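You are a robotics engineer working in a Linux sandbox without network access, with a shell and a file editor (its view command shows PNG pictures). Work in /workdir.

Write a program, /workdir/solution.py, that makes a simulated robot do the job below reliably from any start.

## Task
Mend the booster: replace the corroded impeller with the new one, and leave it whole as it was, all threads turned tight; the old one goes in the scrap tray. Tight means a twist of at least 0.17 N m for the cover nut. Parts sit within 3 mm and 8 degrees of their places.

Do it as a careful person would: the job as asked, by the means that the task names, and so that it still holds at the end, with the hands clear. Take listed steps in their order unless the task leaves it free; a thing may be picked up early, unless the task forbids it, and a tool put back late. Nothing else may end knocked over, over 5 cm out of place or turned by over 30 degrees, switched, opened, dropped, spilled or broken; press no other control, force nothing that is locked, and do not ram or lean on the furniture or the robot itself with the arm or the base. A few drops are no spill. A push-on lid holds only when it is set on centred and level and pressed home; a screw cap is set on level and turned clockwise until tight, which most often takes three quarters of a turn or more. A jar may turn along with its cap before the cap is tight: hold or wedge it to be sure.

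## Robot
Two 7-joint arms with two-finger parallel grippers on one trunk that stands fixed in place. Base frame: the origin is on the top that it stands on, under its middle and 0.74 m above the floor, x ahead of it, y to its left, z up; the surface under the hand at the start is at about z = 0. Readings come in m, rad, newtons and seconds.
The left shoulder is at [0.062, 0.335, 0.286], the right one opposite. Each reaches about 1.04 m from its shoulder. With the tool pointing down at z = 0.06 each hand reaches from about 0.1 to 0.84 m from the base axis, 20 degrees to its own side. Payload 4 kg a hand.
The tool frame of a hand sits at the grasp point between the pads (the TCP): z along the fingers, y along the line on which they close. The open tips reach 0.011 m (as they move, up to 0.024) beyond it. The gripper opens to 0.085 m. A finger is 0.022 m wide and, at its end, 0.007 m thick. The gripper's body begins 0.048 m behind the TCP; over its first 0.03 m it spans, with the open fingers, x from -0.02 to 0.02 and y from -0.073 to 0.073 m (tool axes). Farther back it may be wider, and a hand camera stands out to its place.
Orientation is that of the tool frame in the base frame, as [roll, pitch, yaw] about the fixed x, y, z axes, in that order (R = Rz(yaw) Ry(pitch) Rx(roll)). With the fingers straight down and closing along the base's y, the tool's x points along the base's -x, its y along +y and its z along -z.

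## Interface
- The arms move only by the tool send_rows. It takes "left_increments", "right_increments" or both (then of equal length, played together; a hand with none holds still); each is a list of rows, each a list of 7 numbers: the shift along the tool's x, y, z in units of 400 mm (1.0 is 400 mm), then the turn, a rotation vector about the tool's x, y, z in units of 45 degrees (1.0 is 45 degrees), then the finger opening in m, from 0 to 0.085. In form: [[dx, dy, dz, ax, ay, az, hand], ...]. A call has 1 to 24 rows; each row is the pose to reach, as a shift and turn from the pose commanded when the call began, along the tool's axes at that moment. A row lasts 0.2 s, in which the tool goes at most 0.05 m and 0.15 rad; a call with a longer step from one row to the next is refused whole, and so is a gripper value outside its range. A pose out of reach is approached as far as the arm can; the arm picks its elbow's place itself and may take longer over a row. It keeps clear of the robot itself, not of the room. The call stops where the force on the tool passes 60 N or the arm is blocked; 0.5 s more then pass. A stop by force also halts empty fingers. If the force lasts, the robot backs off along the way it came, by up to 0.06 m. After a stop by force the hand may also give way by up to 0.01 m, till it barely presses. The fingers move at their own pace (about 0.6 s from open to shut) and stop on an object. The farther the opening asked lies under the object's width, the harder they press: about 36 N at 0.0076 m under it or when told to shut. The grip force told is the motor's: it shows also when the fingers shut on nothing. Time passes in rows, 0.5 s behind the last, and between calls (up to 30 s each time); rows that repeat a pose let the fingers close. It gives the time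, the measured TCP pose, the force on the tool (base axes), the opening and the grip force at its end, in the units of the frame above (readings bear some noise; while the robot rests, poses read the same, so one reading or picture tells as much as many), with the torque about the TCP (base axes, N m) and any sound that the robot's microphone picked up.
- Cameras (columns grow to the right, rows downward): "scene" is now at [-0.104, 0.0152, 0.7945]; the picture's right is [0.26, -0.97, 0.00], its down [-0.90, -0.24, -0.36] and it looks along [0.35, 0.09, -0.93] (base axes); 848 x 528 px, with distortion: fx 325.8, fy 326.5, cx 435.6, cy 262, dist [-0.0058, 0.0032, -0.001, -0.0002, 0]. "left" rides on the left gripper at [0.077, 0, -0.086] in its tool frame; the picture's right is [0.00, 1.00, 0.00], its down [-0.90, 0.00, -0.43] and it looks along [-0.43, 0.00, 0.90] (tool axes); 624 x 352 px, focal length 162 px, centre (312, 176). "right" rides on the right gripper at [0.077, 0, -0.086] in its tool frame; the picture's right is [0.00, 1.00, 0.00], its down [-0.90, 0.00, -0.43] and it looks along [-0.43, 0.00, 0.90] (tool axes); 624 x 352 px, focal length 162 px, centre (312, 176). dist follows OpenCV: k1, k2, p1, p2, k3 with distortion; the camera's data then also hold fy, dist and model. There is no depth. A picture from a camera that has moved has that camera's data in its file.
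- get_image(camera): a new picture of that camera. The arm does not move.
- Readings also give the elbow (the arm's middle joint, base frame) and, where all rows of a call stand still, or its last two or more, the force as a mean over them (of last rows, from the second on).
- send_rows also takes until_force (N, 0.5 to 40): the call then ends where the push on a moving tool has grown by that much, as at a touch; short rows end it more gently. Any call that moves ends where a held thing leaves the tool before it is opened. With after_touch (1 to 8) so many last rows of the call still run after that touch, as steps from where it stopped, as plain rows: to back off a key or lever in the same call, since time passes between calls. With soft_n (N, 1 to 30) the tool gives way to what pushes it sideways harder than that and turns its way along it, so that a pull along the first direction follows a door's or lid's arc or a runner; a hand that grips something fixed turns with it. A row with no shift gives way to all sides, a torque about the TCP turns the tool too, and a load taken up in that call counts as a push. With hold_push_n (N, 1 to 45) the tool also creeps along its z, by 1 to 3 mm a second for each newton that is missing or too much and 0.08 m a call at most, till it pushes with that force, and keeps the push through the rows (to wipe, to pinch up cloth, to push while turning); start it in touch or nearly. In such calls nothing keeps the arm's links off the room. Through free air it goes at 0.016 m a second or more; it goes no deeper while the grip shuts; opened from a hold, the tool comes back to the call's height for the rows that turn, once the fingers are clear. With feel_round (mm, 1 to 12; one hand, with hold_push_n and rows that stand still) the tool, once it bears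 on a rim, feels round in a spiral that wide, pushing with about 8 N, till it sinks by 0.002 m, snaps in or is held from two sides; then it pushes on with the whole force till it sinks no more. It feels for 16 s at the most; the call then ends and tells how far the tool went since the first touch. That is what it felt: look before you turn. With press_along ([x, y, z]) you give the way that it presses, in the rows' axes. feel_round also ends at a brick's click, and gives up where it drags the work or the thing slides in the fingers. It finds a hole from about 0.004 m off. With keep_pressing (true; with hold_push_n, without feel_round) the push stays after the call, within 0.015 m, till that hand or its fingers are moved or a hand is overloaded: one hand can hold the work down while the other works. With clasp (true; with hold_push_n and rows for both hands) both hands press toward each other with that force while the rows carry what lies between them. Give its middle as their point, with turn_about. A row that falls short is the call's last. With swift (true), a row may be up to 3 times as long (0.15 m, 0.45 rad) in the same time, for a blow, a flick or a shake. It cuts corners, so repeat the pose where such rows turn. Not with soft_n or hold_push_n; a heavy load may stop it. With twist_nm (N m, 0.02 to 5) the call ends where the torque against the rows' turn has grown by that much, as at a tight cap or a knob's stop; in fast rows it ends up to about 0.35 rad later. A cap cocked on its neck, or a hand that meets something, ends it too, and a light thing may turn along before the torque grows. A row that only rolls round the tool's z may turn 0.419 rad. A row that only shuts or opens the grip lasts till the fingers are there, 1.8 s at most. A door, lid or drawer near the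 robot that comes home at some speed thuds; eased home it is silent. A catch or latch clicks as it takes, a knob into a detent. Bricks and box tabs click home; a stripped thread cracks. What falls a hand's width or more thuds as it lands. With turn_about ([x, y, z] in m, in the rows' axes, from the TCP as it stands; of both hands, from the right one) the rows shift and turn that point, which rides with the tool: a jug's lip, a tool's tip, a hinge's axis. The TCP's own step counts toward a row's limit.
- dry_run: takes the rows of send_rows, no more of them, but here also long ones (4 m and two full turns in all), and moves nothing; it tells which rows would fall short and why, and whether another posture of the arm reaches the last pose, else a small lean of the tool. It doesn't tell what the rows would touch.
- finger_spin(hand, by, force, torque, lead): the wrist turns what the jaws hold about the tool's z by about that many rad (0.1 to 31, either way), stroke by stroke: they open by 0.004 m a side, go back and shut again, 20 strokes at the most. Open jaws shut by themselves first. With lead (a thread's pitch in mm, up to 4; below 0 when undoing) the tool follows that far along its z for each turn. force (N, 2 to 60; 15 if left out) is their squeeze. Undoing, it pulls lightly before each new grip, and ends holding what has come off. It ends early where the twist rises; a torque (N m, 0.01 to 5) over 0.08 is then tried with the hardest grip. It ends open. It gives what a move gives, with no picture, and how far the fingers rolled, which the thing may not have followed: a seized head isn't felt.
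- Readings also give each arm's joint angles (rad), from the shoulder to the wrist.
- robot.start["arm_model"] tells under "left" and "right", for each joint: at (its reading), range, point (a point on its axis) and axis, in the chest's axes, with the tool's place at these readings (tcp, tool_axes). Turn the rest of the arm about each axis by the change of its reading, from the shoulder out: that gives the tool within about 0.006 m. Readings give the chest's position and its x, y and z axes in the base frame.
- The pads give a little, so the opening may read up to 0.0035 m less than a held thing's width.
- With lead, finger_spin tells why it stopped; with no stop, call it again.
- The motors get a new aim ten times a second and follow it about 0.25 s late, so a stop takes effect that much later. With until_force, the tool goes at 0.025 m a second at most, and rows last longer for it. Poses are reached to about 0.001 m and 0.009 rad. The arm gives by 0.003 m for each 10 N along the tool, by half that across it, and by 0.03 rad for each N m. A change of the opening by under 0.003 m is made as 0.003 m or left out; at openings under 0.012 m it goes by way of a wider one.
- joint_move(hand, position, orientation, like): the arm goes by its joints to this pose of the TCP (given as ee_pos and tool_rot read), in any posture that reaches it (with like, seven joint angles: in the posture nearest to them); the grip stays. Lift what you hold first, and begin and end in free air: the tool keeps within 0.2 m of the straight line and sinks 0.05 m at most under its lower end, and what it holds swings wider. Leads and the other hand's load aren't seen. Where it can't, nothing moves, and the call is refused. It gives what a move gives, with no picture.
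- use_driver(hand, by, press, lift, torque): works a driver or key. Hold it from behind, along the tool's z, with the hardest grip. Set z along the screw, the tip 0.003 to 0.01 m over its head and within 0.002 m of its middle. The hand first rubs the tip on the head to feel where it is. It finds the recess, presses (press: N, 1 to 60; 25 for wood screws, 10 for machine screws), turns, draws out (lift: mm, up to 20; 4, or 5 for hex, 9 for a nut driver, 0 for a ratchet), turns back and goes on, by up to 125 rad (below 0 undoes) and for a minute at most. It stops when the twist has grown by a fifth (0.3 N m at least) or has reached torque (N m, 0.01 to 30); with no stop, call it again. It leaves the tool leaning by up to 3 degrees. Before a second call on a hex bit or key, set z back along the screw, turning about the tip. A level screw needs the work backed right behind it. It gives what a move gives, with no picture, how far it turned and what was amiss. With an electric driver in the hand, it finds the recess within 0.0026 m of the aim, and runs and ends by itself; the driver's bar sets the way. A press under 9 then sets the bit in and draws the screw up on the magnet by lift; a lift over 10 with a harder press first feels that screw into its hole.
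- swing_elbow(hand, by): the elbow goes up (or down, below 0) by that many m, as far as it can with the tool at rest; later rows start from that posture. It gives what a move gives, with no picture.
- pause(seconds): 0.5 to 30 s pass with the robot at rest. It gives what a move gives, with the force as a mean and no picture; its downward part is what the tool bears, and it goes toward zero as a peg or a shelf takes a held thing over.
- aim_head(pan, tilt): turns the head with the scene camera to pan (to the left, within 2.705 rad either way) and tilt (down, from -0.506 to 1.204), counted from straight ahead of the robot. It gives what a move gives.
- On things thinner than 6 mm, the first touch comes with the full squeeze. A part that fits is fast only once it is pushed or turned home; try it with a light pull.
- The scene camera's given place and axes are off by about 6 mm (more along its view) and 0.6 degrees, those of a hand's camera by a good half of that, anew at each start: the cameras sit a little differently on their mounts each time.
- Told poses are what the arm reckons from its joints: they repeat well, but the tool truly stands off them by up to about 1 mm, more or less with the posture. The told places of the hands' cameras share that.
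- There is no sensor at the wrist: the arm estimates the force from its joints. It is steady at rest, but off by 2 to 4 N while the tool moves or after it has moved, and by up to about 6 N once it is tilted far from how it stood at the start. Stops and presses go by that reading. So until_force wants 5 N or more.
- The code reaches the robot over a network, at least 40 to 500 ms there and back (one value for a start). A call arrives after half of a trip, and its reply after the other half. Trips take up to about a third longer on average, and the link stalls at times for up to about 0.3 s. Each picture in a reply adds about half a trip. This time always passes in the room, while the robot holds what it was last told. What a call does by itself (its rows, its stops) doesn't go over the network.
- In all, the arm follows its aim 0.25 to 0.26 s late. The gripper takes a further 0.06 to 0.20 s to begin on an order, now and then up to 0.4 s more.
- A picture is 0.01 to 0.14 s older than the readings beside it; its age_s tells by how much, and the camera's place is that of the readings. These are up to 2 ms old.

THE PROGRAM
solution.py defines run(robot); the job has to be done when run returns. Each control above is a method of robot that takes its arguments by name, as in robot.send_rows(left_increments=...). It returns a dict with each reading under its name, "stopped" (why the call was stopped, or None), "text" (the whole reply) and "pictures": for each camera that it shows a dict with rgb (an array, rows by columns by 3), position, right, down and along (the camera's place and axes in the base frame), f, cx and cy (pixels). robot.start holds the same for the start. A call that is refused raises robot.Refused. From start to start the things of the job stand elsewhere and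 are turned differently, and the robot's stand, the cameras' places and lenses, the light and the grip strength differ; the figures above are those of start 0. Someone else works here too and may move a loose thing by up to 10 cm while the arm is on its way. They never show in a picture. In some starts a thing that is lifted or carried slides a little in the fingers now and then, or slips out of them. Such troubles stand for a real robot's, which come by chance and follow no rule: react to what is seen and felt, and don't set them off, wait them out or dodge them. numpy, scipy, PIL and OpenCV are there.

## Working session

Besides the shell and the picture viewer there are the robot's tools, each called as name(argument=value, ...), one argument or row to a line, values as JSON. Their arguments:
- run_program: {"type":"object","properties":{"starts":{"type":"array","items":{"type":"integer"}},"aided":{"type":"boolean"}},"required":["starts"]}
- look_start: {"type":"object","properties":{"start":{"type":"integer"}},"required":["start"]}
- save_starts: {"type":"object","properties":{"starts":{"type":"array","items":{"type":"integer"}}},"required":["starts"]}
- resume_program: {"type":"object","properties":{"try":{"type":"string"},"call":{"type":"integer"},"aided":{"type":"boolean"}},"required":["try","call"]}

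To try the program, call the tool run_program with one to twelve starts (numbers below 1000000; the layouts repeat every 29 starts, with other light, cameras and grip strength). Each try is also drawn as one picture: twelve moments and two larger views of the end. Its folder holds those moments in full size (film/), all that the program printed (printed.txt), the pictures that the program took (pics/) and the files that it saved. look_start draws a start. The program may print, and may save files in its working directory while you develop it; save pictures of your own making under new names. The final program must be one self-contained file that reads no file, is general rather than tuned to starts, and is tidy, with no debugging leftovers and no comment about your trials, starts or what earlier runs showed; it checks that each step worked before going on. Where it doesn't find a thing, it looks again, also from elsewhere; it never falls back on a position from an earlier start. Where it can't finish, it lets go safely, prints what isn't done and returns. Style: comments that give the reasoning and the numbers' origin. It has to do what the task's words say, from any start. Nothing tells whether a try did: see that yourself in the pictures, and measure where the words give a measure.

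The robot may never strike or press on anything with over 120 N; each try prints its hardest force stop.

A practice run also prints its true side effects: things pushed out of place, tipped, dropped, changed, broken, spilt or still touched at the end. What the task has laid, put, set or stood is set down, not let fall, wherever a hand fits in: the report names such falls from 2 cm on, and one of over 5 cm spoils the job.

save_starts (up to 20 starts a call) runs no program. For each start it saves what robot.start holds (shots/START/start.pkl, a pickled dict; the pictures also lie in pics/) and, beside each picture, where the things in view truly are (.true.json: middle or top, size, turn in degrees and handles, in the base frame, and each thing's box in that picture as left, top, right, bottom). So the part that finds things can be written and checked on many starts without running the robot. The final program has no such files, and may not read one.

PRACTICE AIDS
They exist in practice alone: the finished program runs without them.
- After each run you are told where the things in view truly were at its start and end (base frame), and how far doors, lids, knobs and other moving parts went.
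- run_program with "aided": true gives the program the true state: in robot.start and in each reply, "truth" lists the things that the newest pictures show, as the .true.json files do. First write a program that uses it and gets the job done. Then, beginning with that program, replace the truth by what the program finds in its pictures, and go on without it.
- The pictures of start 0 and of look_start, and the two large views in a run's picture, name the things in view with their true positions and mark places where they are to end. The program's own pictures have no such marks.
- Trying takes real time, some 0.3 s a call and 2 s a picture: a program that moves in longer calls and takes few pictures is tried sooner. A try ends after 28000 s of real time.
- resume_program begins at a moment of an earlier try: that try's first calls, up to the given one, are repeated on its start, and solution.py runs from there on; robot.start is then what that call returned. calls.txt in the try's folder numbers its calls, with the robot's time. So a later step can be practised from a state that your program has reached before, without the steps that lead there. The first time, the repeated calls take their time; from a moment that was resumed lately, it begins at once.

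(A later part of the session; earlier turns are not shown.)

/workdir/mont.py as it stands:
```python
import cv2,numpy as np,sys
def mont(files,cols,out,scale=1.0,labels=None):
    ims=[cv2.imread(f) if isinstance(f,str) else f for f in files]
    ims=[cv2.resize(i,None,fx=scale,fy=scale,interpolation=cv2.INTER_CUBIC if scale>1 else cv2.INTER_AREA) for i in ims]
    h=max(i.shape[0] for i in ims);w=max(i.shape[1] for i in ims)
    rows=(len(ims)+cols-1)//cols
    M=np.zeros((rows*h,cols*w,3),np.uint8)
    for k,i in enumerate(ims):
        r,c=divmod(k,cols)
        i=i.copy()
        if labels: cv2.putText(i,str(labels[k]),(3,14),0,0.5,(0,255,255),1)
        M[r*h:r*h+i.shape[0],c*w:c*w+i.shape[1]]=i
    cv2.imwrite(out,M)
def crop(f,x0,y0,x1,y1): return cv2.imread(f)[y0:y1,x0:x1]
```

```bash
cd /workdir && cat lib0.py | head -150; cat truth_tab.py; python3 truth_tab.py | head -80
```

```text
import numpy as np, cv2, pickle
from scipy.spatial.transform import Rotation as Rot
def down(psi, lean=0.0):
    c,s=np.cos(psi),np.sin(psi)
    R=np.array([[c,s,0],[s,-c,0],[0,0,-1.]])
    return R@Rot.from_rotvec([0,lean,0]).as_matrix()
def short(rep,side='right'):
    return ' | '.join(l.replace(side+'_','') for l in rep['text'].split('\n') if not l.startswith(('left' if side=='right' else 'right','chest','head')))
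def tr(rep):
    print('TRUTH',[(t['name'][:9],t['centre'],t['yaw'],t['tilt']) for t in rep['truth'] if t['name'] in('cover nut','pump cover','corroded impeller','new impeller')])
class Arm:
    def __init__(s,robot,side):
        s.r=robot;s.side=side;s.take(robot.start);s.grip=min(0.085,s.width);s.sync()
    def sync(s): s.cp,s.cR=s.p.copy(),s.R.copy()
    def take(s,rep):
        s.rep=rep
        s.p=np.array(rep[s.side+'_ee_pos']);s.R=Rot.from_euler('xyz',rep[s.side+'_tool_rot']).as_matrix()
        s.width=rep[s.side+'_grip_width'];s.F=np.array(rep[s.side+'_contact_force']);s.q=np.array(rep[s.side+'_joint angles'])
        s.T=np.array(rep[s.side+'_wrist_torque'])
    def send(s,rows,**kw):
        rep=s.r.send_rows(**{s.side+'_increments':rows},**kw)
        s.take(rep);l=np.array(rows[-1]);s.grip=l[6]
        s.cp=s.cp+s.cR@(l[:3]*0.4);s.cR=s.cR@Rot.from_rotvec(l[3:6]*np.pi/4).as_matrix()
        print('go',s.side[0],np.round(s.cp,4),'d',np.round((s.p-s.cp)*1e3,1),'r',np.round(Rot.from_matrix(s.cR.T@s.R).as_rotvec(),3),'psi %.2f'%np.arctan2(s.R[1,0],s.R[0,0]),'F',s.F,'T',s.T,'w',s.width,rep[s.side+'_grasp_force'],'q',np.round(s.q,2),'t',rep['clock'],rep['stopped'] or '', rep['text'][rep['text'].find('out of reach'):][:150] if 'out of reach' in rep['text'] else '')
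        if rep['stopped'] or 'out of reach' in rep['text']:
            s.sync();s.ok=False
        else: s.ok=True
        return rep
    def go(s,p,R=None,grip=None,step=0.04,astep=0.14,must=True,**kw):
        R=s.cR if R is None else R
        if grip is not None: s.grip=grip
        while True:
            d=s.cR.T@(np.array(p)-s.cp);w=Rot.from_matrix(s.cR.T@R).as_rotvec()
            n=int(max(1,np.ceil(np.linalg.norm(d)/step),np.ceil(np.linalg.norm(w)/astep)))
            rows=[list(d*k/n/0.4)+list(w*k/n/(np.pi/4))+[s.grip] for k in range(1,n+1)]
            rep=s.send(rows[:24],**kw)
            if not s.ok and must and not kw: raise RuntimeError('move failed')
            if not s.ok or n<=24: return rep
    def roll(s,a,grip=None,**kw):
        n=int(np.ceil(abs(a)/0.41))
        return s.send([[0,0,0,0,0,a*k/n/(np.pi/4),s.grip if grip is None else grip] for k in range(1,n+1)],**kw)
    def face(s,psi):
        sg=1 if s.side=='right' else -1
        a=psi-np.arctan2(s.cR[1,0],s.cR[0,0])
        a=min([a+k*2*np.pi for k in(-2,-1,0,1,2)],key=lambda a:abs(s.q[6]+sg*a))
        if abs(a)>0.3: s.roll(-a)
        s.go(s.cp,down(psi))
    def pic(s,cam=None):
        return s.r.get_image(camera=cam or s.side)
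import json,pickle,numpy as np
for s in range(29):
    th={}
    for c in ['scene','left','right']:
        for t in json.load(open(f'shots/{s}/pics/000_{c}.true.json'))['things']:
            th[(t['name'],tuple(t.get('centre',t.get('top'))))]=t
    d=pickle.load(open(f'shots/{s}/start.pkl','rb'))
    print('==',s,'L',d['left_ee_pos'],'R',d['right_ee_pos'],'head',d['head pan, tilt'],'chest',d['chest position'], 'cam',d['pictures']['scene']['position'])
    oth=set()
    for (n,c),t in sorted(th.items()):
        if n in('new impeller','pump cover','cover nut','scrap tray','leaflet','corroded impeller'):
            print('   ',n,c,t['size'],t['yaw'],t.get('foot_top_z'))
        else: oth.add(n)
    print('    others',oth)
== 0 L [0.4521, 0.084, 0.3362] R [0.3236, -0.3265, 0.4005] head [0.264, 1.201] chest [-0.0001, 0.0001, 0.2857] cam [-0.104   0.0152  0.7945]
    cover nut (0.146, -0.08, 0.167) [0.025, 0.025, 0.018] -90.0 [0.158, 0.176]
    cover nut (0.227, -0.127, 0.167) [0.025, 0.025, 0.018] -90.0 [0.158, 0.176]
    cover nut (0.227, -0.033, 0.167) [0.025, 0.025, 0.018] -90.0 [0.158, 0.176]
    leaflet (0.511, 0.07, 0.133) [0.42, 0.193, 0.265] -99.0 [0.0, 0.265]
    new impeller (0.057, -0.104, 0.012) [0.058, 0.058, 0.023] 173.0 [0.0, 0.023]
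    pump cover (0.189, -0.08, 0.166) [0.118, 0.111, 0.031] -90.0 [0.15, 0.181]
    scrap tray (0.21, 0.12, 0.014) [0.13, 0.11, 0.028] -90.0 [0.0, 0.028]
    others {'white slat', 'green slat', 'booster scrap', 'thumb nut'}
== 1 L [0.4542, 0.0749, 0.4026] R [0.2974, -0.2296, 0.4459] head [0.262, 1.199] chest [0.0001, -0.0002, 0.2858] cam [-0.1039  0.0151  0.7946]
    cover nut (0.196, -0.08, 0.167) [0.025, 0.025, 0.018] -90.0 [0.158, 0.176]
    cover nut (0.277, -0.127, 0.167) [0.025, 0.025, 0.018] -90.0 [0.158, 0.176]
    cover nut (0.277, -0.033, 0.167) [0.025, 0.025, 0.018] -90.0 [0.158, 0.176]
    leaflet (0.524, 0.064, 0.133) [0.42, 0.193, 0.265] -83.0 [0.0, 0.265]
    new impeller (0.167, -0.202, 0.012) [0.058, 0.058, 0.023] -44.0 [0.0, 0.023]
    pump cover (0.239, -0.08, 0.166) [0.118, 0.111, 0.031] -90.0 [0.15, 0.181]
    scrap tray (0.26, 0.12, 0.014) [0.13, 0.11, 0.028] -90.0 [0.0, 0.028]
    others {'booster scrap'}
== 2 L [0.3583, 0.1158, 0.3697] R [0.3403, -0.1603, 0.4113] head [-0.154, 1.124] chest [0.0002, -0.0002, 0.2858] cam [-0.0968 -0.0098  0.7992]
    cover nut (0.196, -0.03, 0.167) [0.025, 0.025, 0.018] -90.0 [0.158, 0.176]
    cover nut (0.277, -0.077, 0.167) [0.025, 0.025, 0.018] -90.0 [0.158, 0.176]
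    cover nut (0.277, 0.017, 0.167) [0.025, 0.025, 0.018] -90.0 [0.158, 0.176]
    leaflet (0.485, 0.202, 0.133) [0.42, 0.193, 0.265] -96.0 [0.0, 0.265]
    new impeller (0.309, -0.196, 0.012) [0.058, 0.058, 0.023] -3.0 [0.0, 0.023]
    pump cover (0.239, -0.03, 0.166) [0.118, 0.111, 0.031] -90.0 [0.15, 0.181]
    scrap tray (0.26, 0.17, 0.014) [0.13, 0.11, 0.028] -90.0 [0.0, 0.028]
    others {'booster scrap', 'thumb nut'}
== 3 L [0.3602, 0.1085, 0.3789] R [0.4074, -0.2117, 0.3567] head [-0.267, 1.141] chest [0.0001, -0.0001, 0.2859] cam [-0.0996 -0.0166  0.798 ]
    cover nut (0.196, -0.03, 0.167) [0.025, 0.025, 0.018] -90.0 [0.158, 0.176]
    cover nut (0.277, -0.077, 0.167) [0.025, 0.025, 0.018] -90.0 [0.158, 0.176]
    cover nut (0.277, 0.017, 0.167) [0.025, 0.025, 0.018] -90.0 [0.158, 0.176]
    leaflet (0.489, 0.126, 0.133) [0.42, 0.193, 0.265] -101.0 [0.0, 0.265]
    new impeller (0.269, -0.274, 0.012) [0.058, 0.058, 0.023] -157.0 [0.0, 0.023]
    pump cover (0.239, -0.03, 0.166) [0.118, 0.111, 0.031] -90.0 [0.15, 0.181]
    scrap tray (0.26, 0.17, 0.014) [0.13, 0.11, 0.028] -90.0 [0.0, 0.028]
    others {'white slat', 'green slat', 'booster scrap', 'thumb nut'}
== 4 L [0.3591, 0.1139, 0.3822] R [0.3237, -0.1917, 0.4439] head [-0.166, 1.124] chest [-0.0001, 0.0001, 0.2857] cam [-0.097  -0.0104  0.7991]
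    cover nut (0.196, -0.03, 0.167) [0.025, 0.025, 0.018] -90.0 [0.158, 0.176]
    cover nut (0.277, -0.077, 0.167) [0.025, 0.025, 0.018] -90.0 [0.158, 0.176]
    cover nut (0.277, 0.017, 0.167) [0.025, 0.025, 0.018] -90.0 [0.158, 0.176]
    leaflet (0.511, 0.146, 0.133) [0.42, 0.193, 0.265] -77.0 [0.0, 0.265]
    new impeller (0.245, -0.198, 0.012) [0.058, 0.058, 0.023] 1.0 [0.0, 0.023]
    pump cover (0.239, -0.03, 0.166) [0.118, 0.111, 0.031] -90.0 [0.15, 0.181]
    scrap tray (0.256, 0.113, 0.014) [0.13, 0.11, 0.028] -175.0 [0.0, 0.028]
    others {'booster scrap'}
== 5 L [0.4596, -0.0158, 0.3806] R [0.3743, -0.5274, 0.385] head [-0.225, 1.089] chest [-0.0, 0.0, 0.2858] cam [-0.0951 -0.0148  0.8014]
    cover nut (0.096, -0.08, 0.167) [0.025, 0.025, 0.018] -90.0 [0.158, 0.176]
    cover nut (0.177, -0.127, 0.167) [0.025, 0.025, 0.018] -90.0 [0.158, 0.176]
    cover nut (0.177, -0.033, 0.167) [0.025, 0.025, 0.018] -90.0 [0.158, 0.176]
    leaflet (0.434, 0.038, 0.133) [0.42, 0.193, 0.265] -70.0 [0.0, 0.265]
    new impeller (0.11, -0.239, 0.012) [0.058, 0.058, 0.023] 98.0 [0.0, 0.023]
    pump cover (0.139, -0.08, 0.166) [0.118, 0.111, 0.031] -90.0 [0.15, 0.181]
    others {'white slat', 'booster scrap', 'slat board', 'green slat', 'thumb nut'}
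== 6 L [0.4582, 0.0334, 0.4342] R [0.4557, -0.4828, 0.3823] head [0.307, 1.201] chest [-0.0001, 0.0001, 0.2859] cam [-0.1047  0.0175  0.7945]
    cover nut (0.146, -0.08, 0.167) [0.025, 0.025, 0.018] -90.0 [0.158, 0.176]
    cover nut (0.227, -0.127, 0.167) [0.025, 0.025, 0.018] -90.0 [0.158, 0.176]
    cover nut (0.227, -0.033, 0.167) [0.025, 0.025, 0.018] -90.0 [0.158, 0.176]
    leaflet (0.396, 0.036, 0.133) [0.42, 0.193, 0.265] -94.0 [0.0, 0.265]
    leaflet (0.726, -0.425, 0.133) [0.42, 0.193, 0.265] 90.0 [0.0, 0.265]
    new impeller (0.003, -0.126, 0.012) [0.058, 0.058, 0.023] 123.0 [0.0, 0.023]
    pump cover (0.189, -0.08, 0.166) [0.118, 0.111, 0.031] -90.0 [0.15, 0.181]
    others {'white slat', 'booster scrap', 'slat board', 'green slat', 'thumb nut'}
== 7 L [0.36, 0.109, 0.3759] R [0.3289, -0.1838, 0.4298] head [0.084, 1.098] chest [0.0001, -0.0002, 0.2858] cam [-0.0943  0.0055  0.8008]
    cover nut (0.196, -0.03, 0.167) [0.025, 0.025, 0.018] -90.0 [0.158, 0.176]
    cover nut (0.277, -0.077, 0.167) [0.025, 0.025, 0.018] -90.0 [0.158, 0.176]
    cover nut (0.277, 0.017, 0.167) [0.025, 0.025, 0.018] -90.0 [0.158, 0.176]
    leaflet (0.482, 0.28, 0.133) [0.42, 0.193, 0.265] -86.0 [0.0, 0.265]
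    new impeller (0.298, -0.208, 0.012) [0.058, 0.058, 0.023] 95.0 [0.0, 0.023]
    pump cover (0.239, -0.03, 0.166) [0.118, 0.111, 0.031] -90.0 [0.15, 0.181]
    scrap tray (0.274, 0.115, 0.014) [0.13, 0.11, 0.028] 3.0 [0.0, 0.028]
    others {'booster scrap', 'thumb nut'}
== 8 L [0.4596, -0.018, 0.4071] R [0.3671, -0.5014, 0.3632] head [-0.176, 1.155] chest [0.0002, -0.0001, 0.2858] cam [-0.0994 -0.0108  0.7972]
    cover nut (0.196, -0.13, 0.167) [0.025, 0.025, 0.018] -90.0 [0.158, 0.176]
    cover nut (0.277, -0.177, 0.167) [0.025, 0.025, 0.018] -90.0 [0.158, 0.176]
    cover nut (0.277, -0.083, 0.167) [0.025, 0.025, 0.018] -90.0 [0.158, 0.176]
    leaflet (0.562, 0.074, 0.133) [0.42, 0.193, 0.265] -91.0 [0.0, 0.265]
    new impeller (0.09, -0.181, 0.012) [0.058, 0.058, 0.023] 21.0 [0.0, 0.023]
    pump cover (0.239, -0.13, 0.166) [0.118, 0.111, 0.031] -90.0 [0.15, 0.181]
    others {'white slat', 'booster scrap', 'slat board', 'green slat', 'thumb nut'}
== 9 L [0.4585, 0.032, 0.3746] R [0.4221, -0.4701, 0.3579] head [-0.482, 0.998] chest [-0.0002, 0.0, 0.2858] cam [-0.0954 -0.0338  0.8078]Traceback (most recent call last):
  File "/workdir/truth_tab.py", line 12, in <module>
    print('   ',n,c,t['size'],t['yaw'],t.get('foot_top_z'))
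    ~~~~~^^^^^^^^^^^^^^^^^^^^^^^^^^^^^^^^^^^^^^^^^^^^^^^^^^
BrokenPipeError: [Errno 32] Broken pipe
```

```bash
cd /workdir && python3 -c "
from mont import *
mont([f'shots/{s}/pics/000_scene.png' for s in range(0,12)],3,'v/m1.png',0.75,list(range(0,12)))
mont([f'shots/{s}/pics/000_scene.png' for s in range(12,29)],4,'v/m2.png',0.56,list(range(12,29)))
import glob
mont(sorted(glob.glob('runs/013_start0/pics/*.png')),3,'v/m3.png',1)
"; ls runs/013_start0 runs/013_start0/pics; python3 truth_tab.py | grep -E "^==|new imp|scrap tray|pump cover|leaflet" | sed -e 's/chest.*//' -e 's/\[0.058.*0.023\] //' -e 's/\[0.118, 0.111, 0.031\] -90.0 \[0.15, 0.181\]//' -e 's/\[0.0, 0.0[0-9]*\]//' -e 's/\[0.42, 0.193, 0.265\]//' -e 's/\[0.13, 0.11, 0.028\]//' -e 's/\[0.0, 0.265\]//' -e 's/L \[.*//' | tr -s ' ' | tr -d '\n' | sed 's/==/\n/g'
```

```text
runs/013_start0:
calls.txt
film
film.png
pics
printed.txt
solution.py
survey.pkl

runs/013_start0/pics:
000_left.json
000_left.png
000_right.json
000_right.png
000_scene.json
000_scene.png
005_left.json
005_left.png
007_right.json
007_right.png
010_right.json
010_right.png
012_right.json
012_right.png
015_right.json
015_right.png
017_right.json
017_right.png
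020_right.json
020_right.png
022_right.json
022_right.png
024_right.json
024_right.png
025_scene.json
025_scene.png
027_right.json
027_right.png

 0  leaflet (0.511, 0.07, 0.133) -99.0  new impeller (0.057, -0.104, 0.012) 173.0  pump cover (0.189, -0.08, 0.166)  scrap tray (0.21, 0.12, 0.014) -90.0 
 1  leaflet (0.524, 0.064, 0.133) -83.0  new impeller (0.167, -0.202, 0.012) -44.0  pump cover (0.239, -0.08, 0.166)  scrap tray (0.26, 0.12, 0.014) -90.0 
 2  leaflet (0.485, 0.202, 0.133) -96.0  new impeller (0.309, -0.196, 0.012) -3.0  pump cover (0.239, -0.03, 0.166)  scrap tray (0.26, 0.17, 0.014) -90.0 
 3  leaflet (0.489, 0.126, 0.133) -101.0  new impeller (0.269, -0.274, 0.012) -157.0  pump cover (0.239, -0.03, 0.166)  scrap tray (0.26, 0.17, 0.014) -90.0 
 4  leaflet (0.511, 0.146, 0.133) -77.0  new impeller (0.245, -0.198, 0.012) 1.0  pump cover (0.239, -0.03, 0.166)  scrap tray (0.256, 0.113, 0.014) -175.0 
 5  leaflet (0.434, 0.038, 0.133) -70.0  new impeller (0.11, -0.239, 0.012) 98.0  pump cover (0.139, -0.08, 0.166) 
 6  leaflet (0.396, 0.036, 0.133) -94.0  leaflet (0.726, -0.425, 0.133) 90.0  new impeller (0.003, -0.126, 0.012) 123.0  pump cover (0.189, -0.08, 0.166) 
 7  leaflet (0.482, 0.28, 0.133) -86.0  new impeller (0.298, -0.208, 0.012) 95.0  pump cover (0.239, -0.03, 0.166)  scrap tray (0.274, 0.115, 0.014) 3.0 
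 8  leaflet (0.562, 0.074, 0.133) -91.0  new impeller (0.09, -0.181, 0.012) 21.0  pump cover (0.239, -0.13, 0.166) 
 9  leaflet (0.493, 0.124, 0.133) -89.0  new impeller (0.472, -0.195, 0.012) -130.0  pump cover (0.239, -0.13, 0.166) 
 10  leaflet (0.464, 0.202, 0.133) -100.0  new impeller (0.432, -0.153, 0.012) 108.0  pump cover (0.239, -0.03, 0.166)  scrap tray (0.26, 0.17, 0.014) -90.0 
 11  leaflet (0.442, 0.221, 0.133) -88.0  new impeller (0.391, -0.173, 0.012) -16.0  pump cover (0.239, -0.03, 0.166)  scrap tray (0.26, 0.17, 0.014) -90.0 
 12  leaflet (0.522, 0.24, 0.133) -104.0  new impeller (0.122, -0.147, 0.012) 91.0  pump cover (0.239, -0.03, 0.166)  scrap tray (0.26, 0.17, 0.014) -90.0 
 13  leaflet (0.488, 0.171, 0.133) -92.0  new impeller (0.23, -0.215, 0.012) -46.0  pump cover (0.189, -0.08, 0.166) 
 14  leaflet (0.483, 0.171, 0.133) -75.0  new impeller (0.144, -0.218, 0.012) 107.0  pump cover (0.189, -0.08, 0.166) 
 15  leaflet (0.559, 0.065, 0.133) -89.0  new impeller (0.039, -0.104, 0.012) 117.0  pump cover (0.189, -0.08, 0.166) 
 16  leaflet (0.453, 0.098, 0.133) -88.0  new impeller (0.136, -0.012, 0.012) 132.0  pump cover (0.239, -0.08, 0.166)  scrap tray (0.26, 0.12, 0.014) -90.0 
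 17  leaflet (0.51, 0.19, 0.133) -90.0  new impeller (0.09, -0.13, 0.012) -62.0  pump cover (0.239, -0.03, 0.166)  scrap tray (0.26, 0.17, 0.014) -90.0 
 18  leaflet (0.511, 0.19, 0.133) -87.0  new impeller (0.209, -0.158, 0.012) 76.0  pump cover (0.239, -0.03, 0.166)  scrap tray (0.262, 0.105, 0.014) 180.0 
 19  leaflet (0.573, 0.046, 0.133) -88.0  new impeller (0.123, -0.068, 0.012) -81.0  pump cover (0.239, -0.08, 0.166)  scrap tray (0.26, 0.12, 0.014) -90.0 
 20  leaflet (0.475, 0.177, 0.133) -97.0  new impeller (0.127, -0.006, 0.012) -10.0  pump cover (0.239, -0.03, 0.166)  scrap tray (0.26, 0.17, 0.014) -90.0 
 21  new impeller (0.214, 0.366, 0.012) 13.0  pump cover (0.239, 0.57, 0.166)  scrap tray (0.26, 0.77, 0.014) -90.0 
 22  leaflet (0.563, 0.099, 0.133) -93.0  new impeller (0.261, -0.188, 0.012) 101.0  pump cover (0.239, -0.03, 0.166)  scrap tray (0.26, 0.17, 0.014) -90.0 
 23  leaflet (0.565, 0.169, 0.133) -73.0  new impeller (0.411, -0.147, 0.012) -164.0  pump cover (0.239, -0.03, 0.166)  scrap tray (0.26, 0.17, 0.014) -90.0 
 24  leaflet (0.458, 0.242, 0.133) -94.0  new impeller (0.354, -0.148, 0.012) -95.0  pump cover (0.239, -0.03, 0.166)  scrap tray (0.26, 0.17, 0.014) -90.0 
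 25  leaflet (0.432, 0.253, 0.133) -89.0  new impeller (0.043, -0.1, 0.012) -175.0  pump cover (0.239, -0.03, 0.166)  scrap tray (0.26, 0.17, 0.014) -90.0 
 26  leaflet (0.487, 0.207, 0.133) -86.0  new impeller (0.256, -0.169, 0.012) -18.0  pump cover (0.239, -0.03, 0.166)  scrap tray (0.26, 0.17, 0.014) -90.0 
 27  leaflet (0.483, 0.135, 0.133) -86.0  new impeller (0.107, -0.209, 0.012) -164.0  pump cover (0.239, -0.03, 0.166) 
 28  leaflet (0.511, 0.109, 0.133) -110.0  new impeller (0.246, -0.26, 0.012) -48.0  pump cover (0.239, -0.13, 0.166) 
```

View /workdir/v/m1.png

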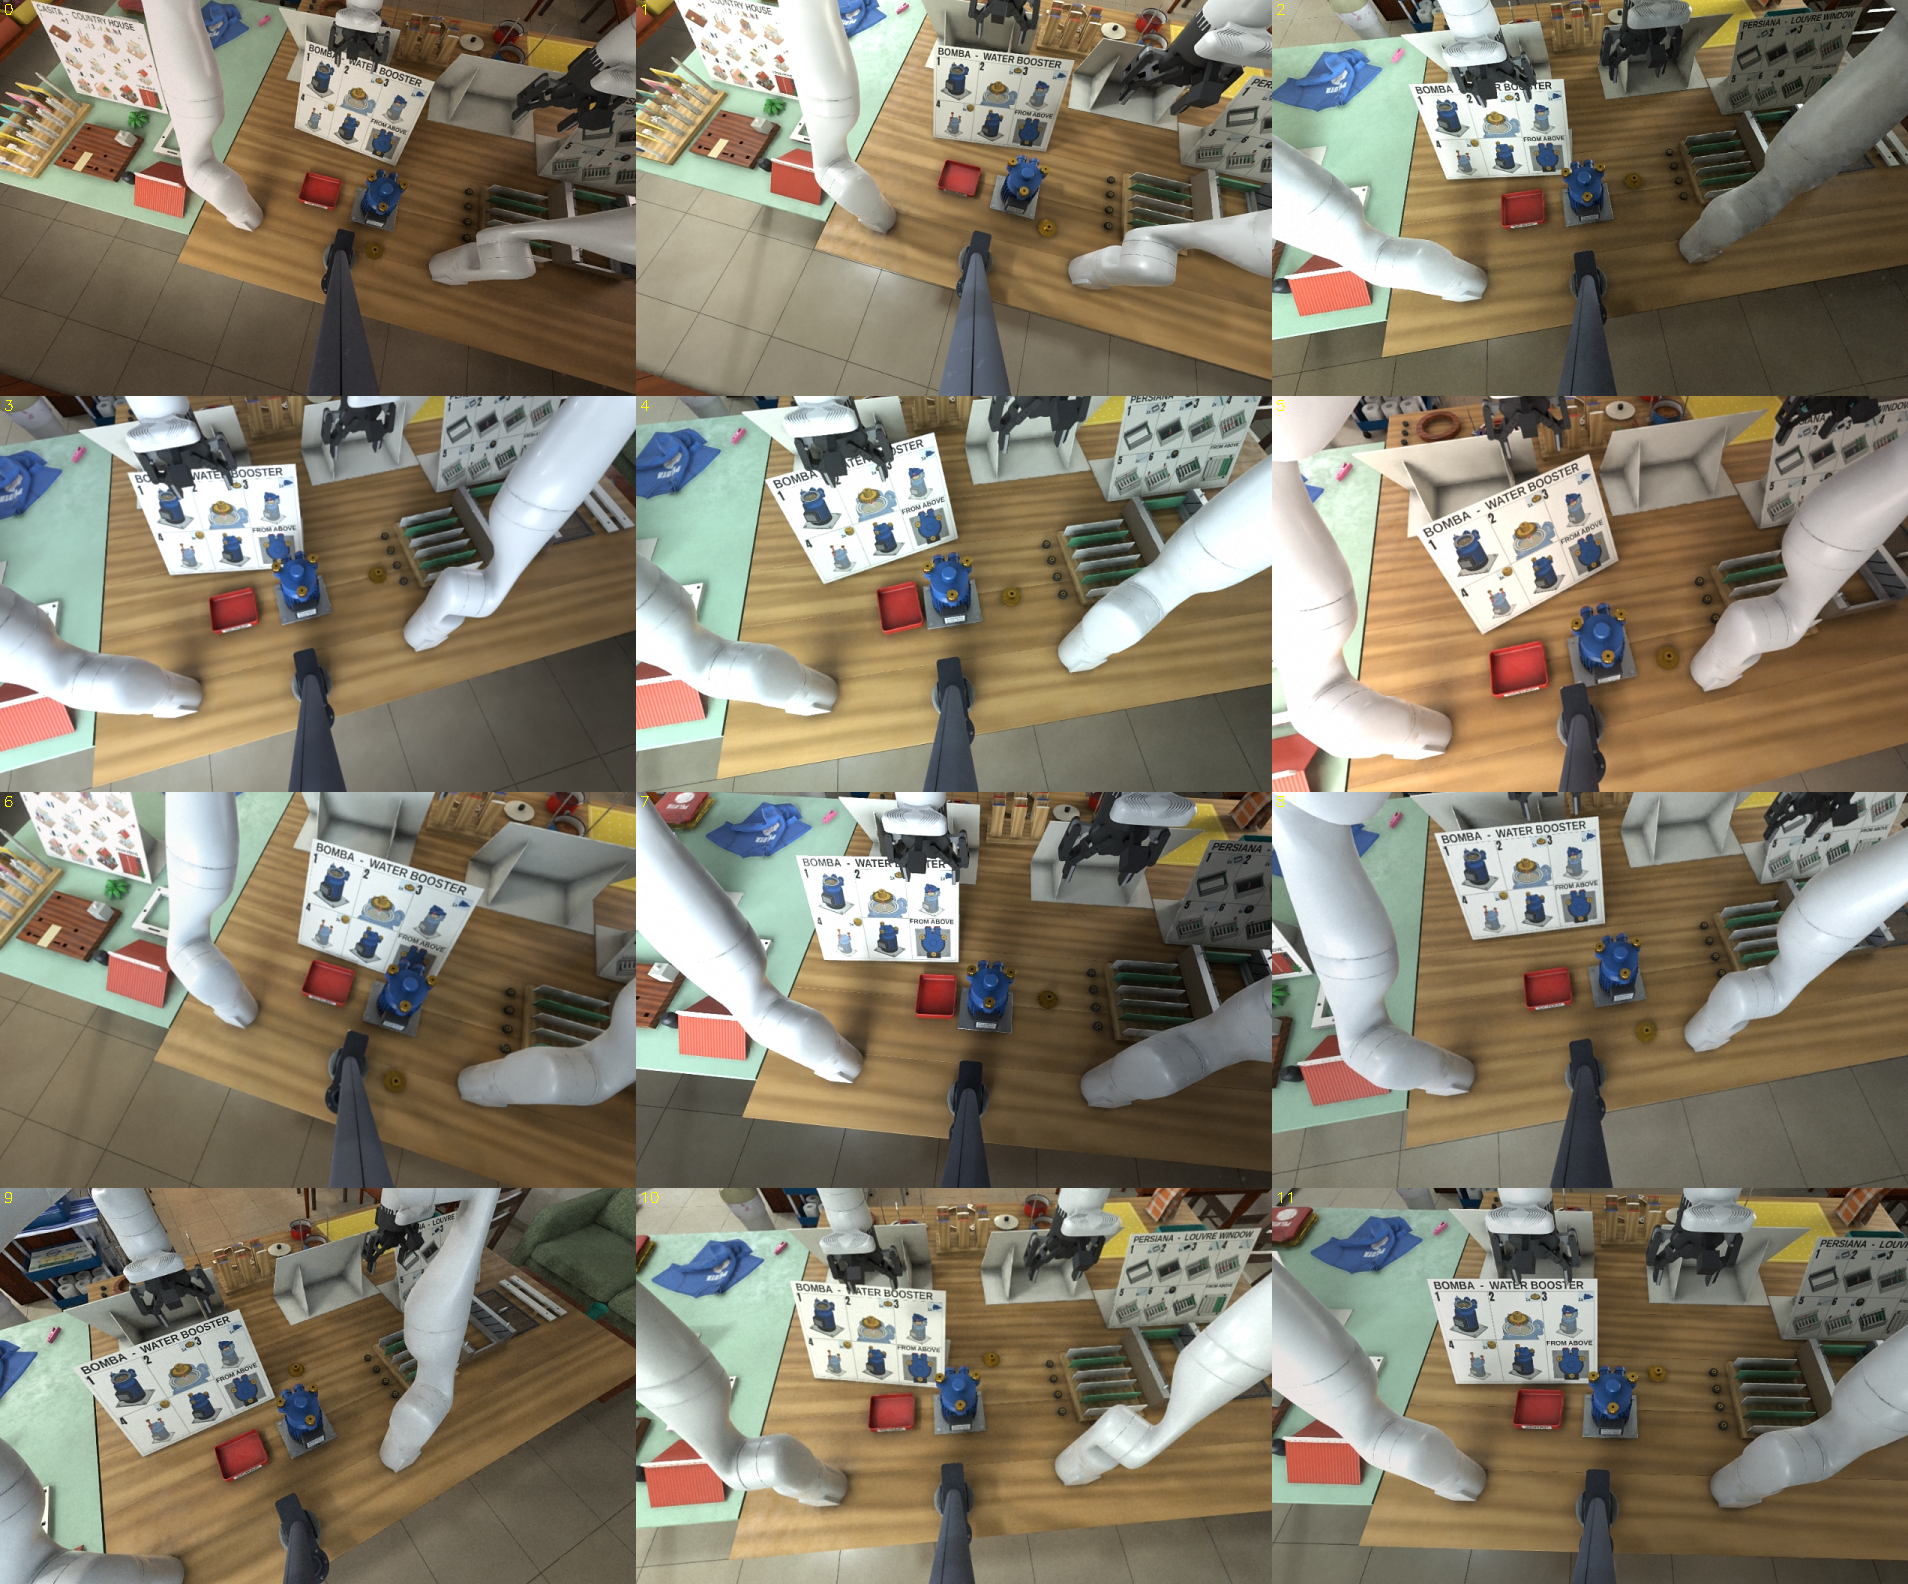

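View /workdir/v/m3.png

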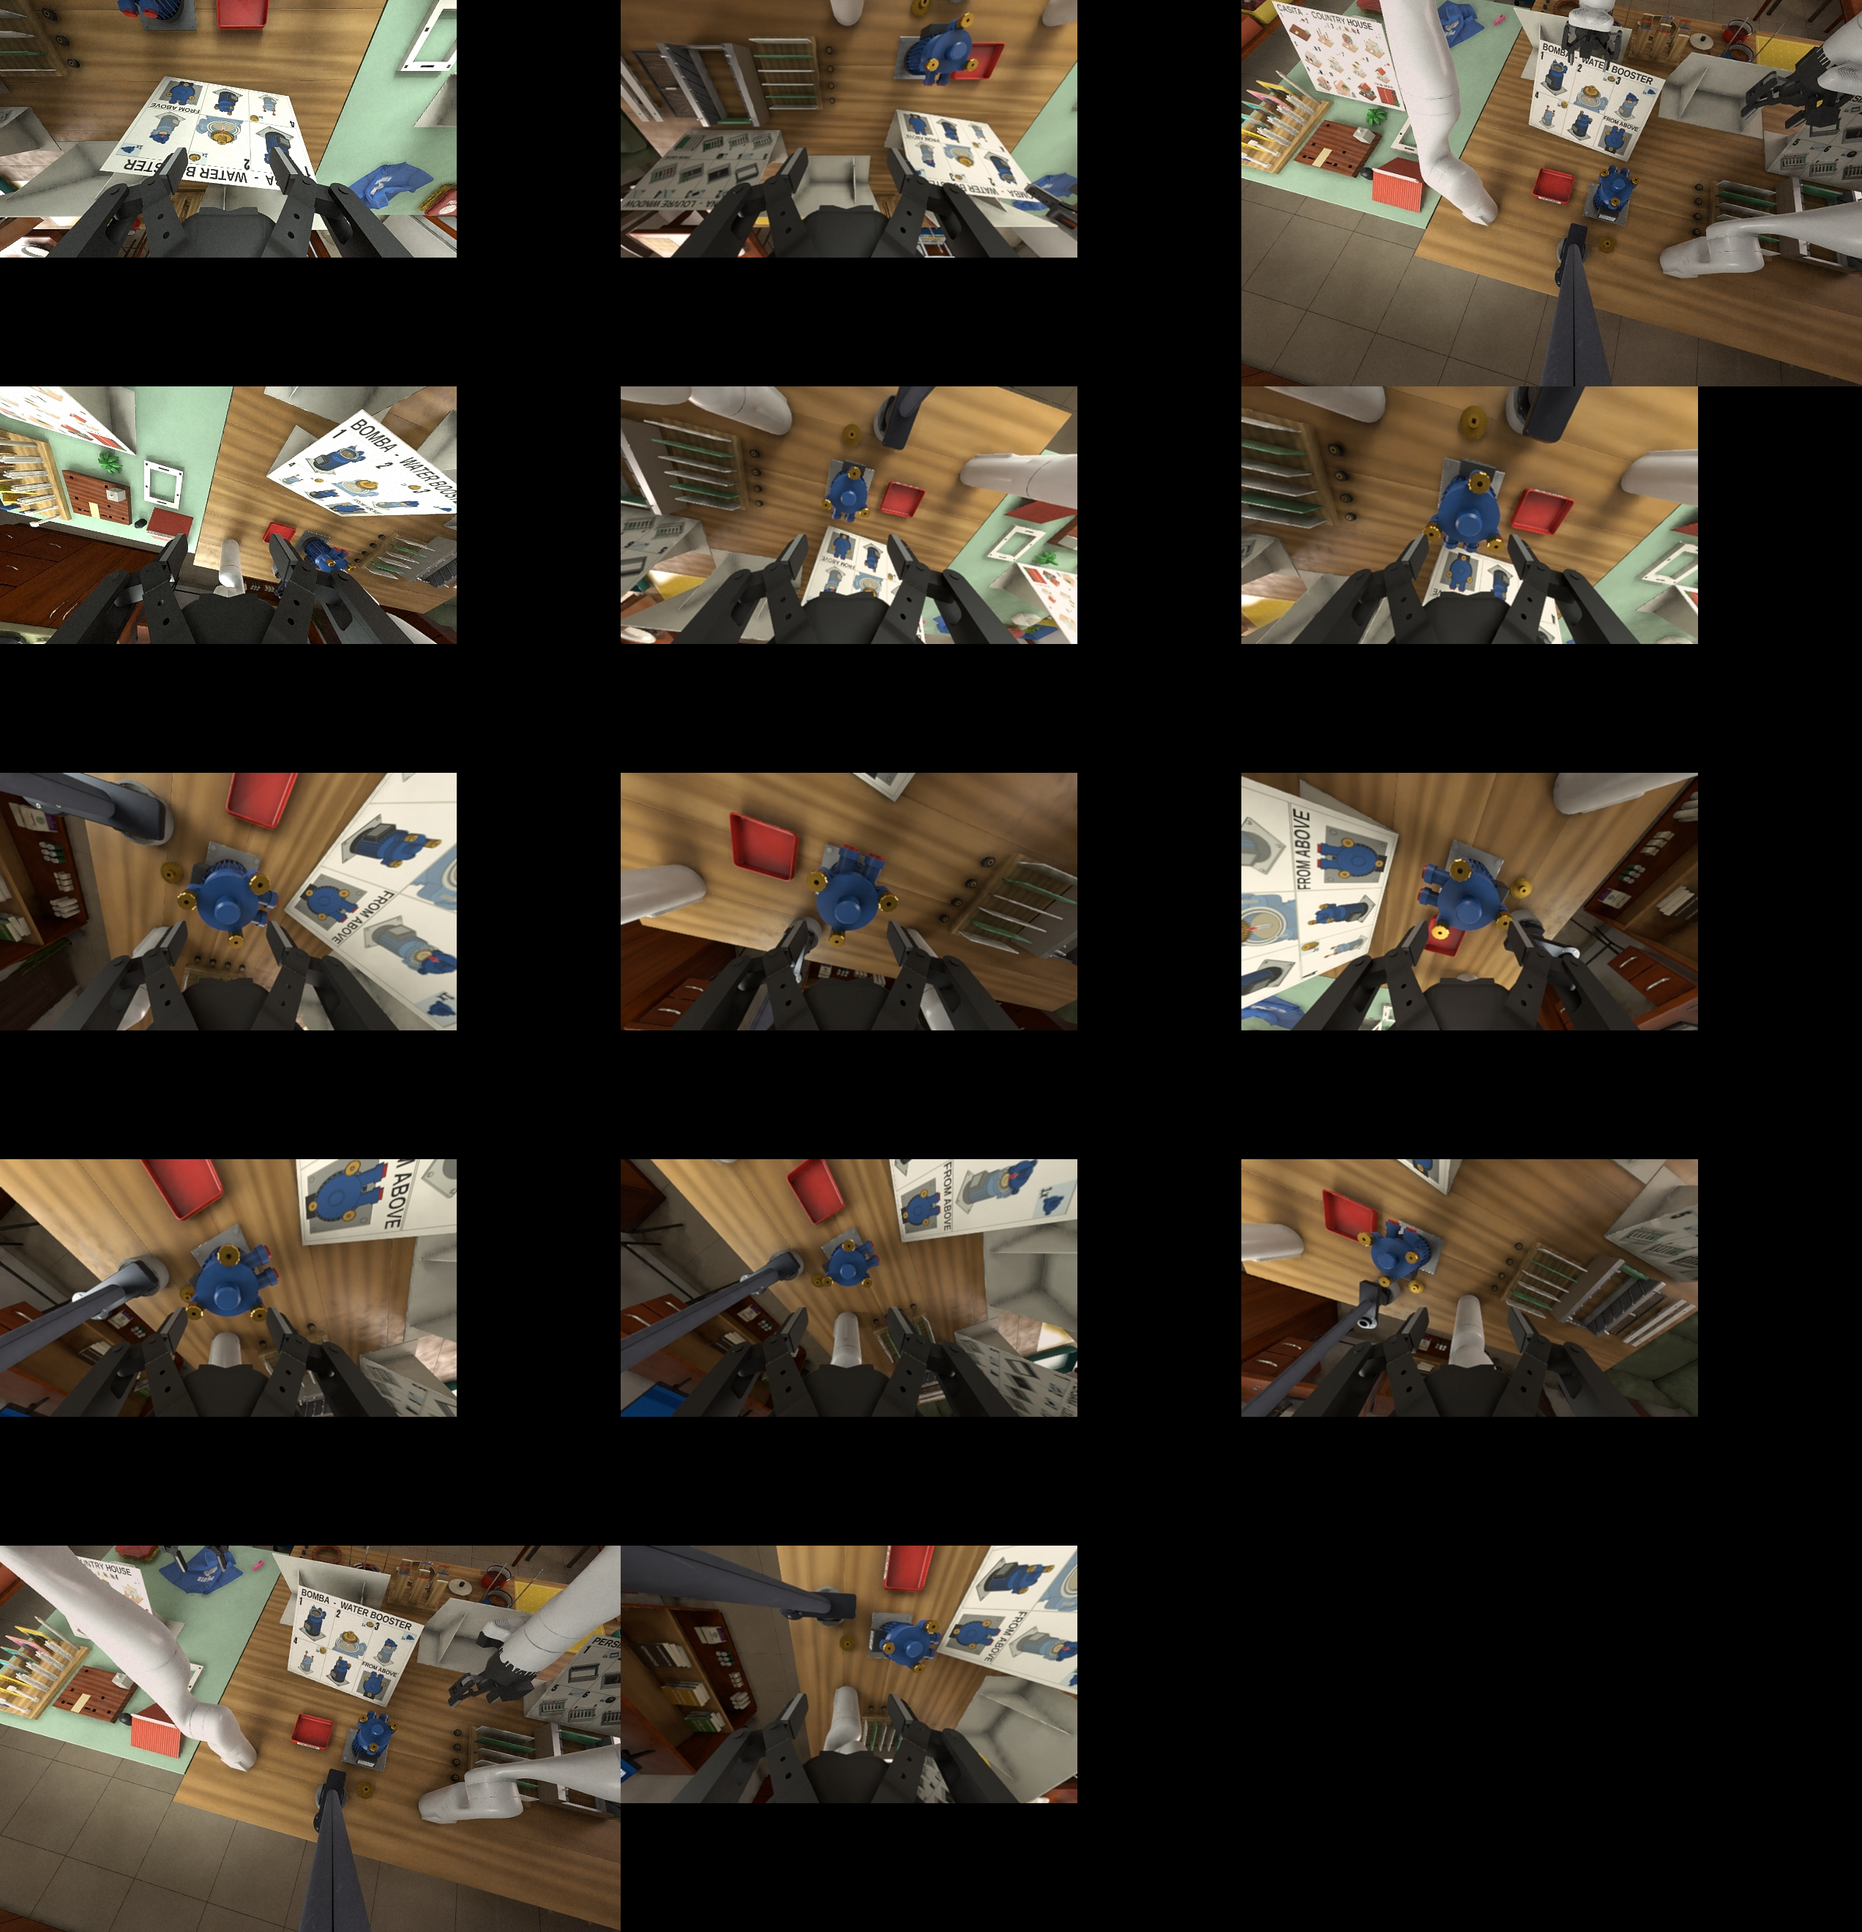

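```bash
cd /workdir && python3 -c "
from mont import *
import glob
def f(run,n): return sorted(glob.glob(f'runs/{run}/pics/{n:03d}_*.png'))[0]
L=[('008_start3',n) for n in (33,43,45,121,140,145,147,156,162,172)]+[('009_start3',n) for n in (178,183,191,199,211)]
mont([crop(f(*a),212,70,412,260) for a in L],5,'v/m1.png',1.9,[a[1] for a in L])
"; ls runs/003_start3/pics runs/010_start3/pics| tr '\n' ' '
```

```text
runs/003_start3/pics: 000_left.json 000_left.png 000_right.json 000_right.png 000_scene.json 000_scene.png 004_right.json 004_right.png 006_right.json 006_right.png 009_right.json 009_right.png 011_right.json 011_right.png 014_right.json 014_right.png 017_right.json 017_right.png 020_right.json 020_right.png 023_right.json 023_right.png 025_right.json 025_right.png 030_right.json 030_right.png 031_scene.json 031_scene.png  runs/010_start3/pics: 174_right.json 174_right.png 181_right.json 181_right.png 189_right.json 189_right.png 198_right.json 198_right.png 206_right.json 206_right.png 218_right.json 218_right.png 226_right.json 226_right.png 238_right.json 238_right.png 249_right.json 249_right.png 261_right.json 261_right.png 276_right.json 276_right.png 283_right.json 283_right.png 291_right.json 291_right.png 298_right.json 298_right.png 305_right.json 305_right.png 316_right.json 316_right.png 323_right.json 323_right.png 334_right.json 334_right.png 341_right.json 341_right.png 347_right.json 347_right.png 351_right.json 351_right.png 
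```

View /workdir/v/m1.png

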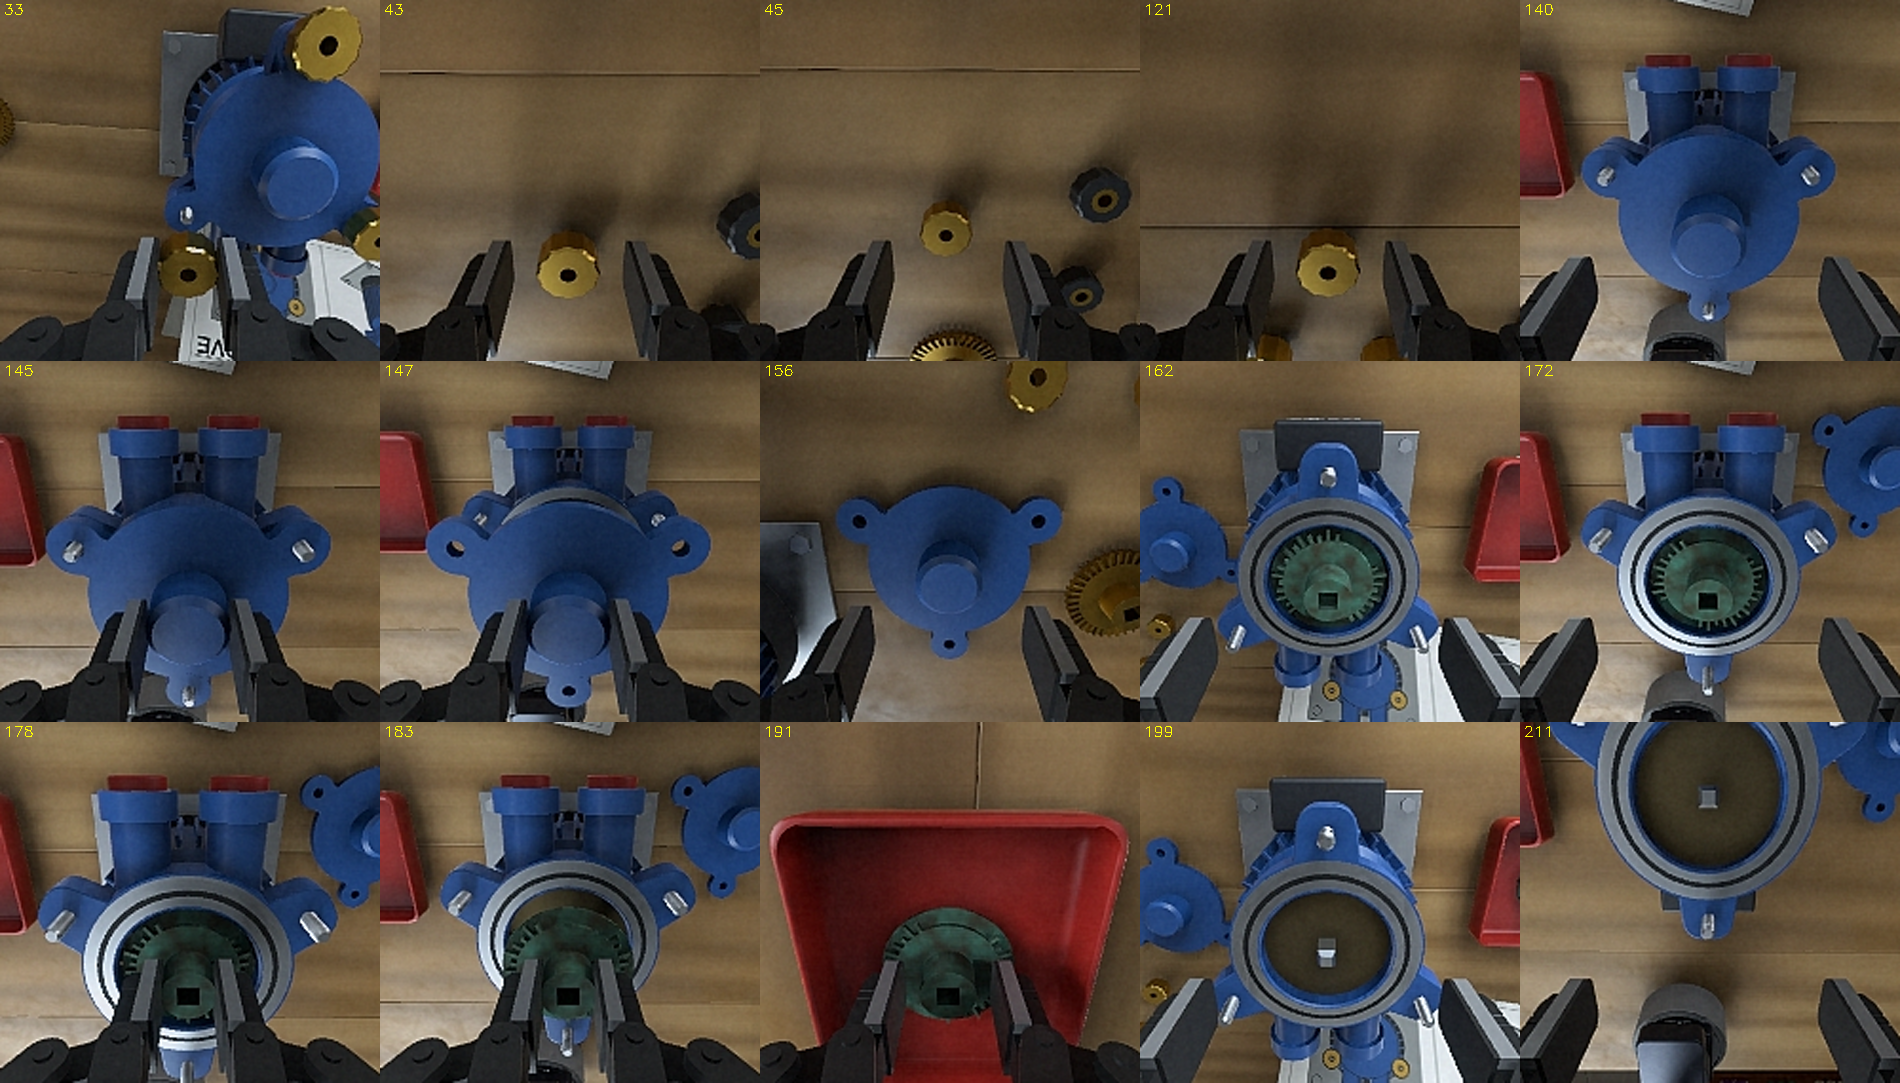

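```bash
cd /workdir && python3 -c "
from mont import *
import glob
def f(run,n): return sorted(glob.glob(f'runs/{run}/pics/{n:03d}_*.png'))[0]
L=[('003_start3',n) for n in (9,11,14,17,20,23,25,30)]+[('010_start3',n) for n in (174,181,189,198,206,218,226)]
mont([crop(f(*a),212,70,412,260) for a in L],5,'v/m1.png',1.9,[a[1] for a in L])
"; cat runs/003_start3/pics/014_right.json; python3 -c "
import pickle
d=pickle.load(open('/workdir/shots/3/start.pkl','rb'))
print(d.keys()); print({k:(v if k!='rgb' else v.shape) for k,v in d['pictures']['scene'].items()}); print(d['arm_model']['right'])
"
```

```text
{"position": [0.2503, -0.1067, 0.3063], "right": [-1.0, -0.0012, -0.0006], "down": [-0.0013, 0.903, 0.4297], "along": [-0.0, 0.4297, -0.903], "f": 161.6, "cx": 312.0, "cy": 176.0, "age_s": 0.106}dict_keys(['stopped', 'text', 'clock', 'left_ee_pos', 'left_tool_rot', 'left_contact_force', 'left_wrist_torque', 'left_grip_width', 'left_grasp_force', 'left_joint angles', 'left_elbow', 'right_ee_pos', 'right_tool_rot', 'right_contact_force', 'right_wrist_torque', 'right_grip_width', 'right_grasp_force', 'right_joint angles', 'right_elbow', 'chest position', 'chest axes', 'head pan, tilt', 'pictures', 'arm_model'])
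{'position': array([-0.0996, -0.0166,  0.798 ]), 'right': array([-0.2643, -0.9644,  0.    ]), 'down': array([-0.8769,  0.2403, -0.4163]), 'along': array([ 0.4015, -0.11  , -0.9092]), 'f': 380.2, 'cx': 435.6, 'cy': 262.0, 'fy': 380.9, 'dist': array([-0.0058,  0.0032, -0.001 , -0.0002,  0.    ]), 'model': 'radial', 'age_s': 0.123, 'rgb': (528, 848, 3)}
{'at': [-0.39619, 0.2227, -0.90234, 1.53519, 0.17331, 1.46835, 2.62916], 'range': [[-3.05433, 3.05433], [-2.19911, 2.19911], [-3.05433, 3.05433], [0.03491, 2.53073], [-3.05433, 3.05433], [-2.04204, 2.04204], [-3.05433, 3.05433]], 'point': [[0.06, -0.33, -0.1283], [0.0579, -0.335, 0.0], [0.0983, -0.3588, 0.2052], [0.1382, -0.3712, 0.4115], [0.316, -0.2641, 0.3913], [0.4078, -0.2123, 0.3805], [0.4076, -0.2119, 0.2131]], 'axis': [[0.0, 0.0, 1.0], [0.3859, 0.9226, 0.0], [-0.2037, 0.0852, -0.9753], [-0.4669, 0.8672, 0.1733], [-0.8672, -0.4873, 0.1021], [-0.4898, 0.8719, 0.0018], [0.0008, -0.0016, 1.0]], 'slides': [False, False, False, False, False, False, False], 'tcp': [0.4074, -0.2116, 0.071], 'tool_axes': [[-1.0, 0.0006, 0.0008], [0.0006, 1.0, 0.0016], [-0.0008, 0.0016, -1.0]]}
```

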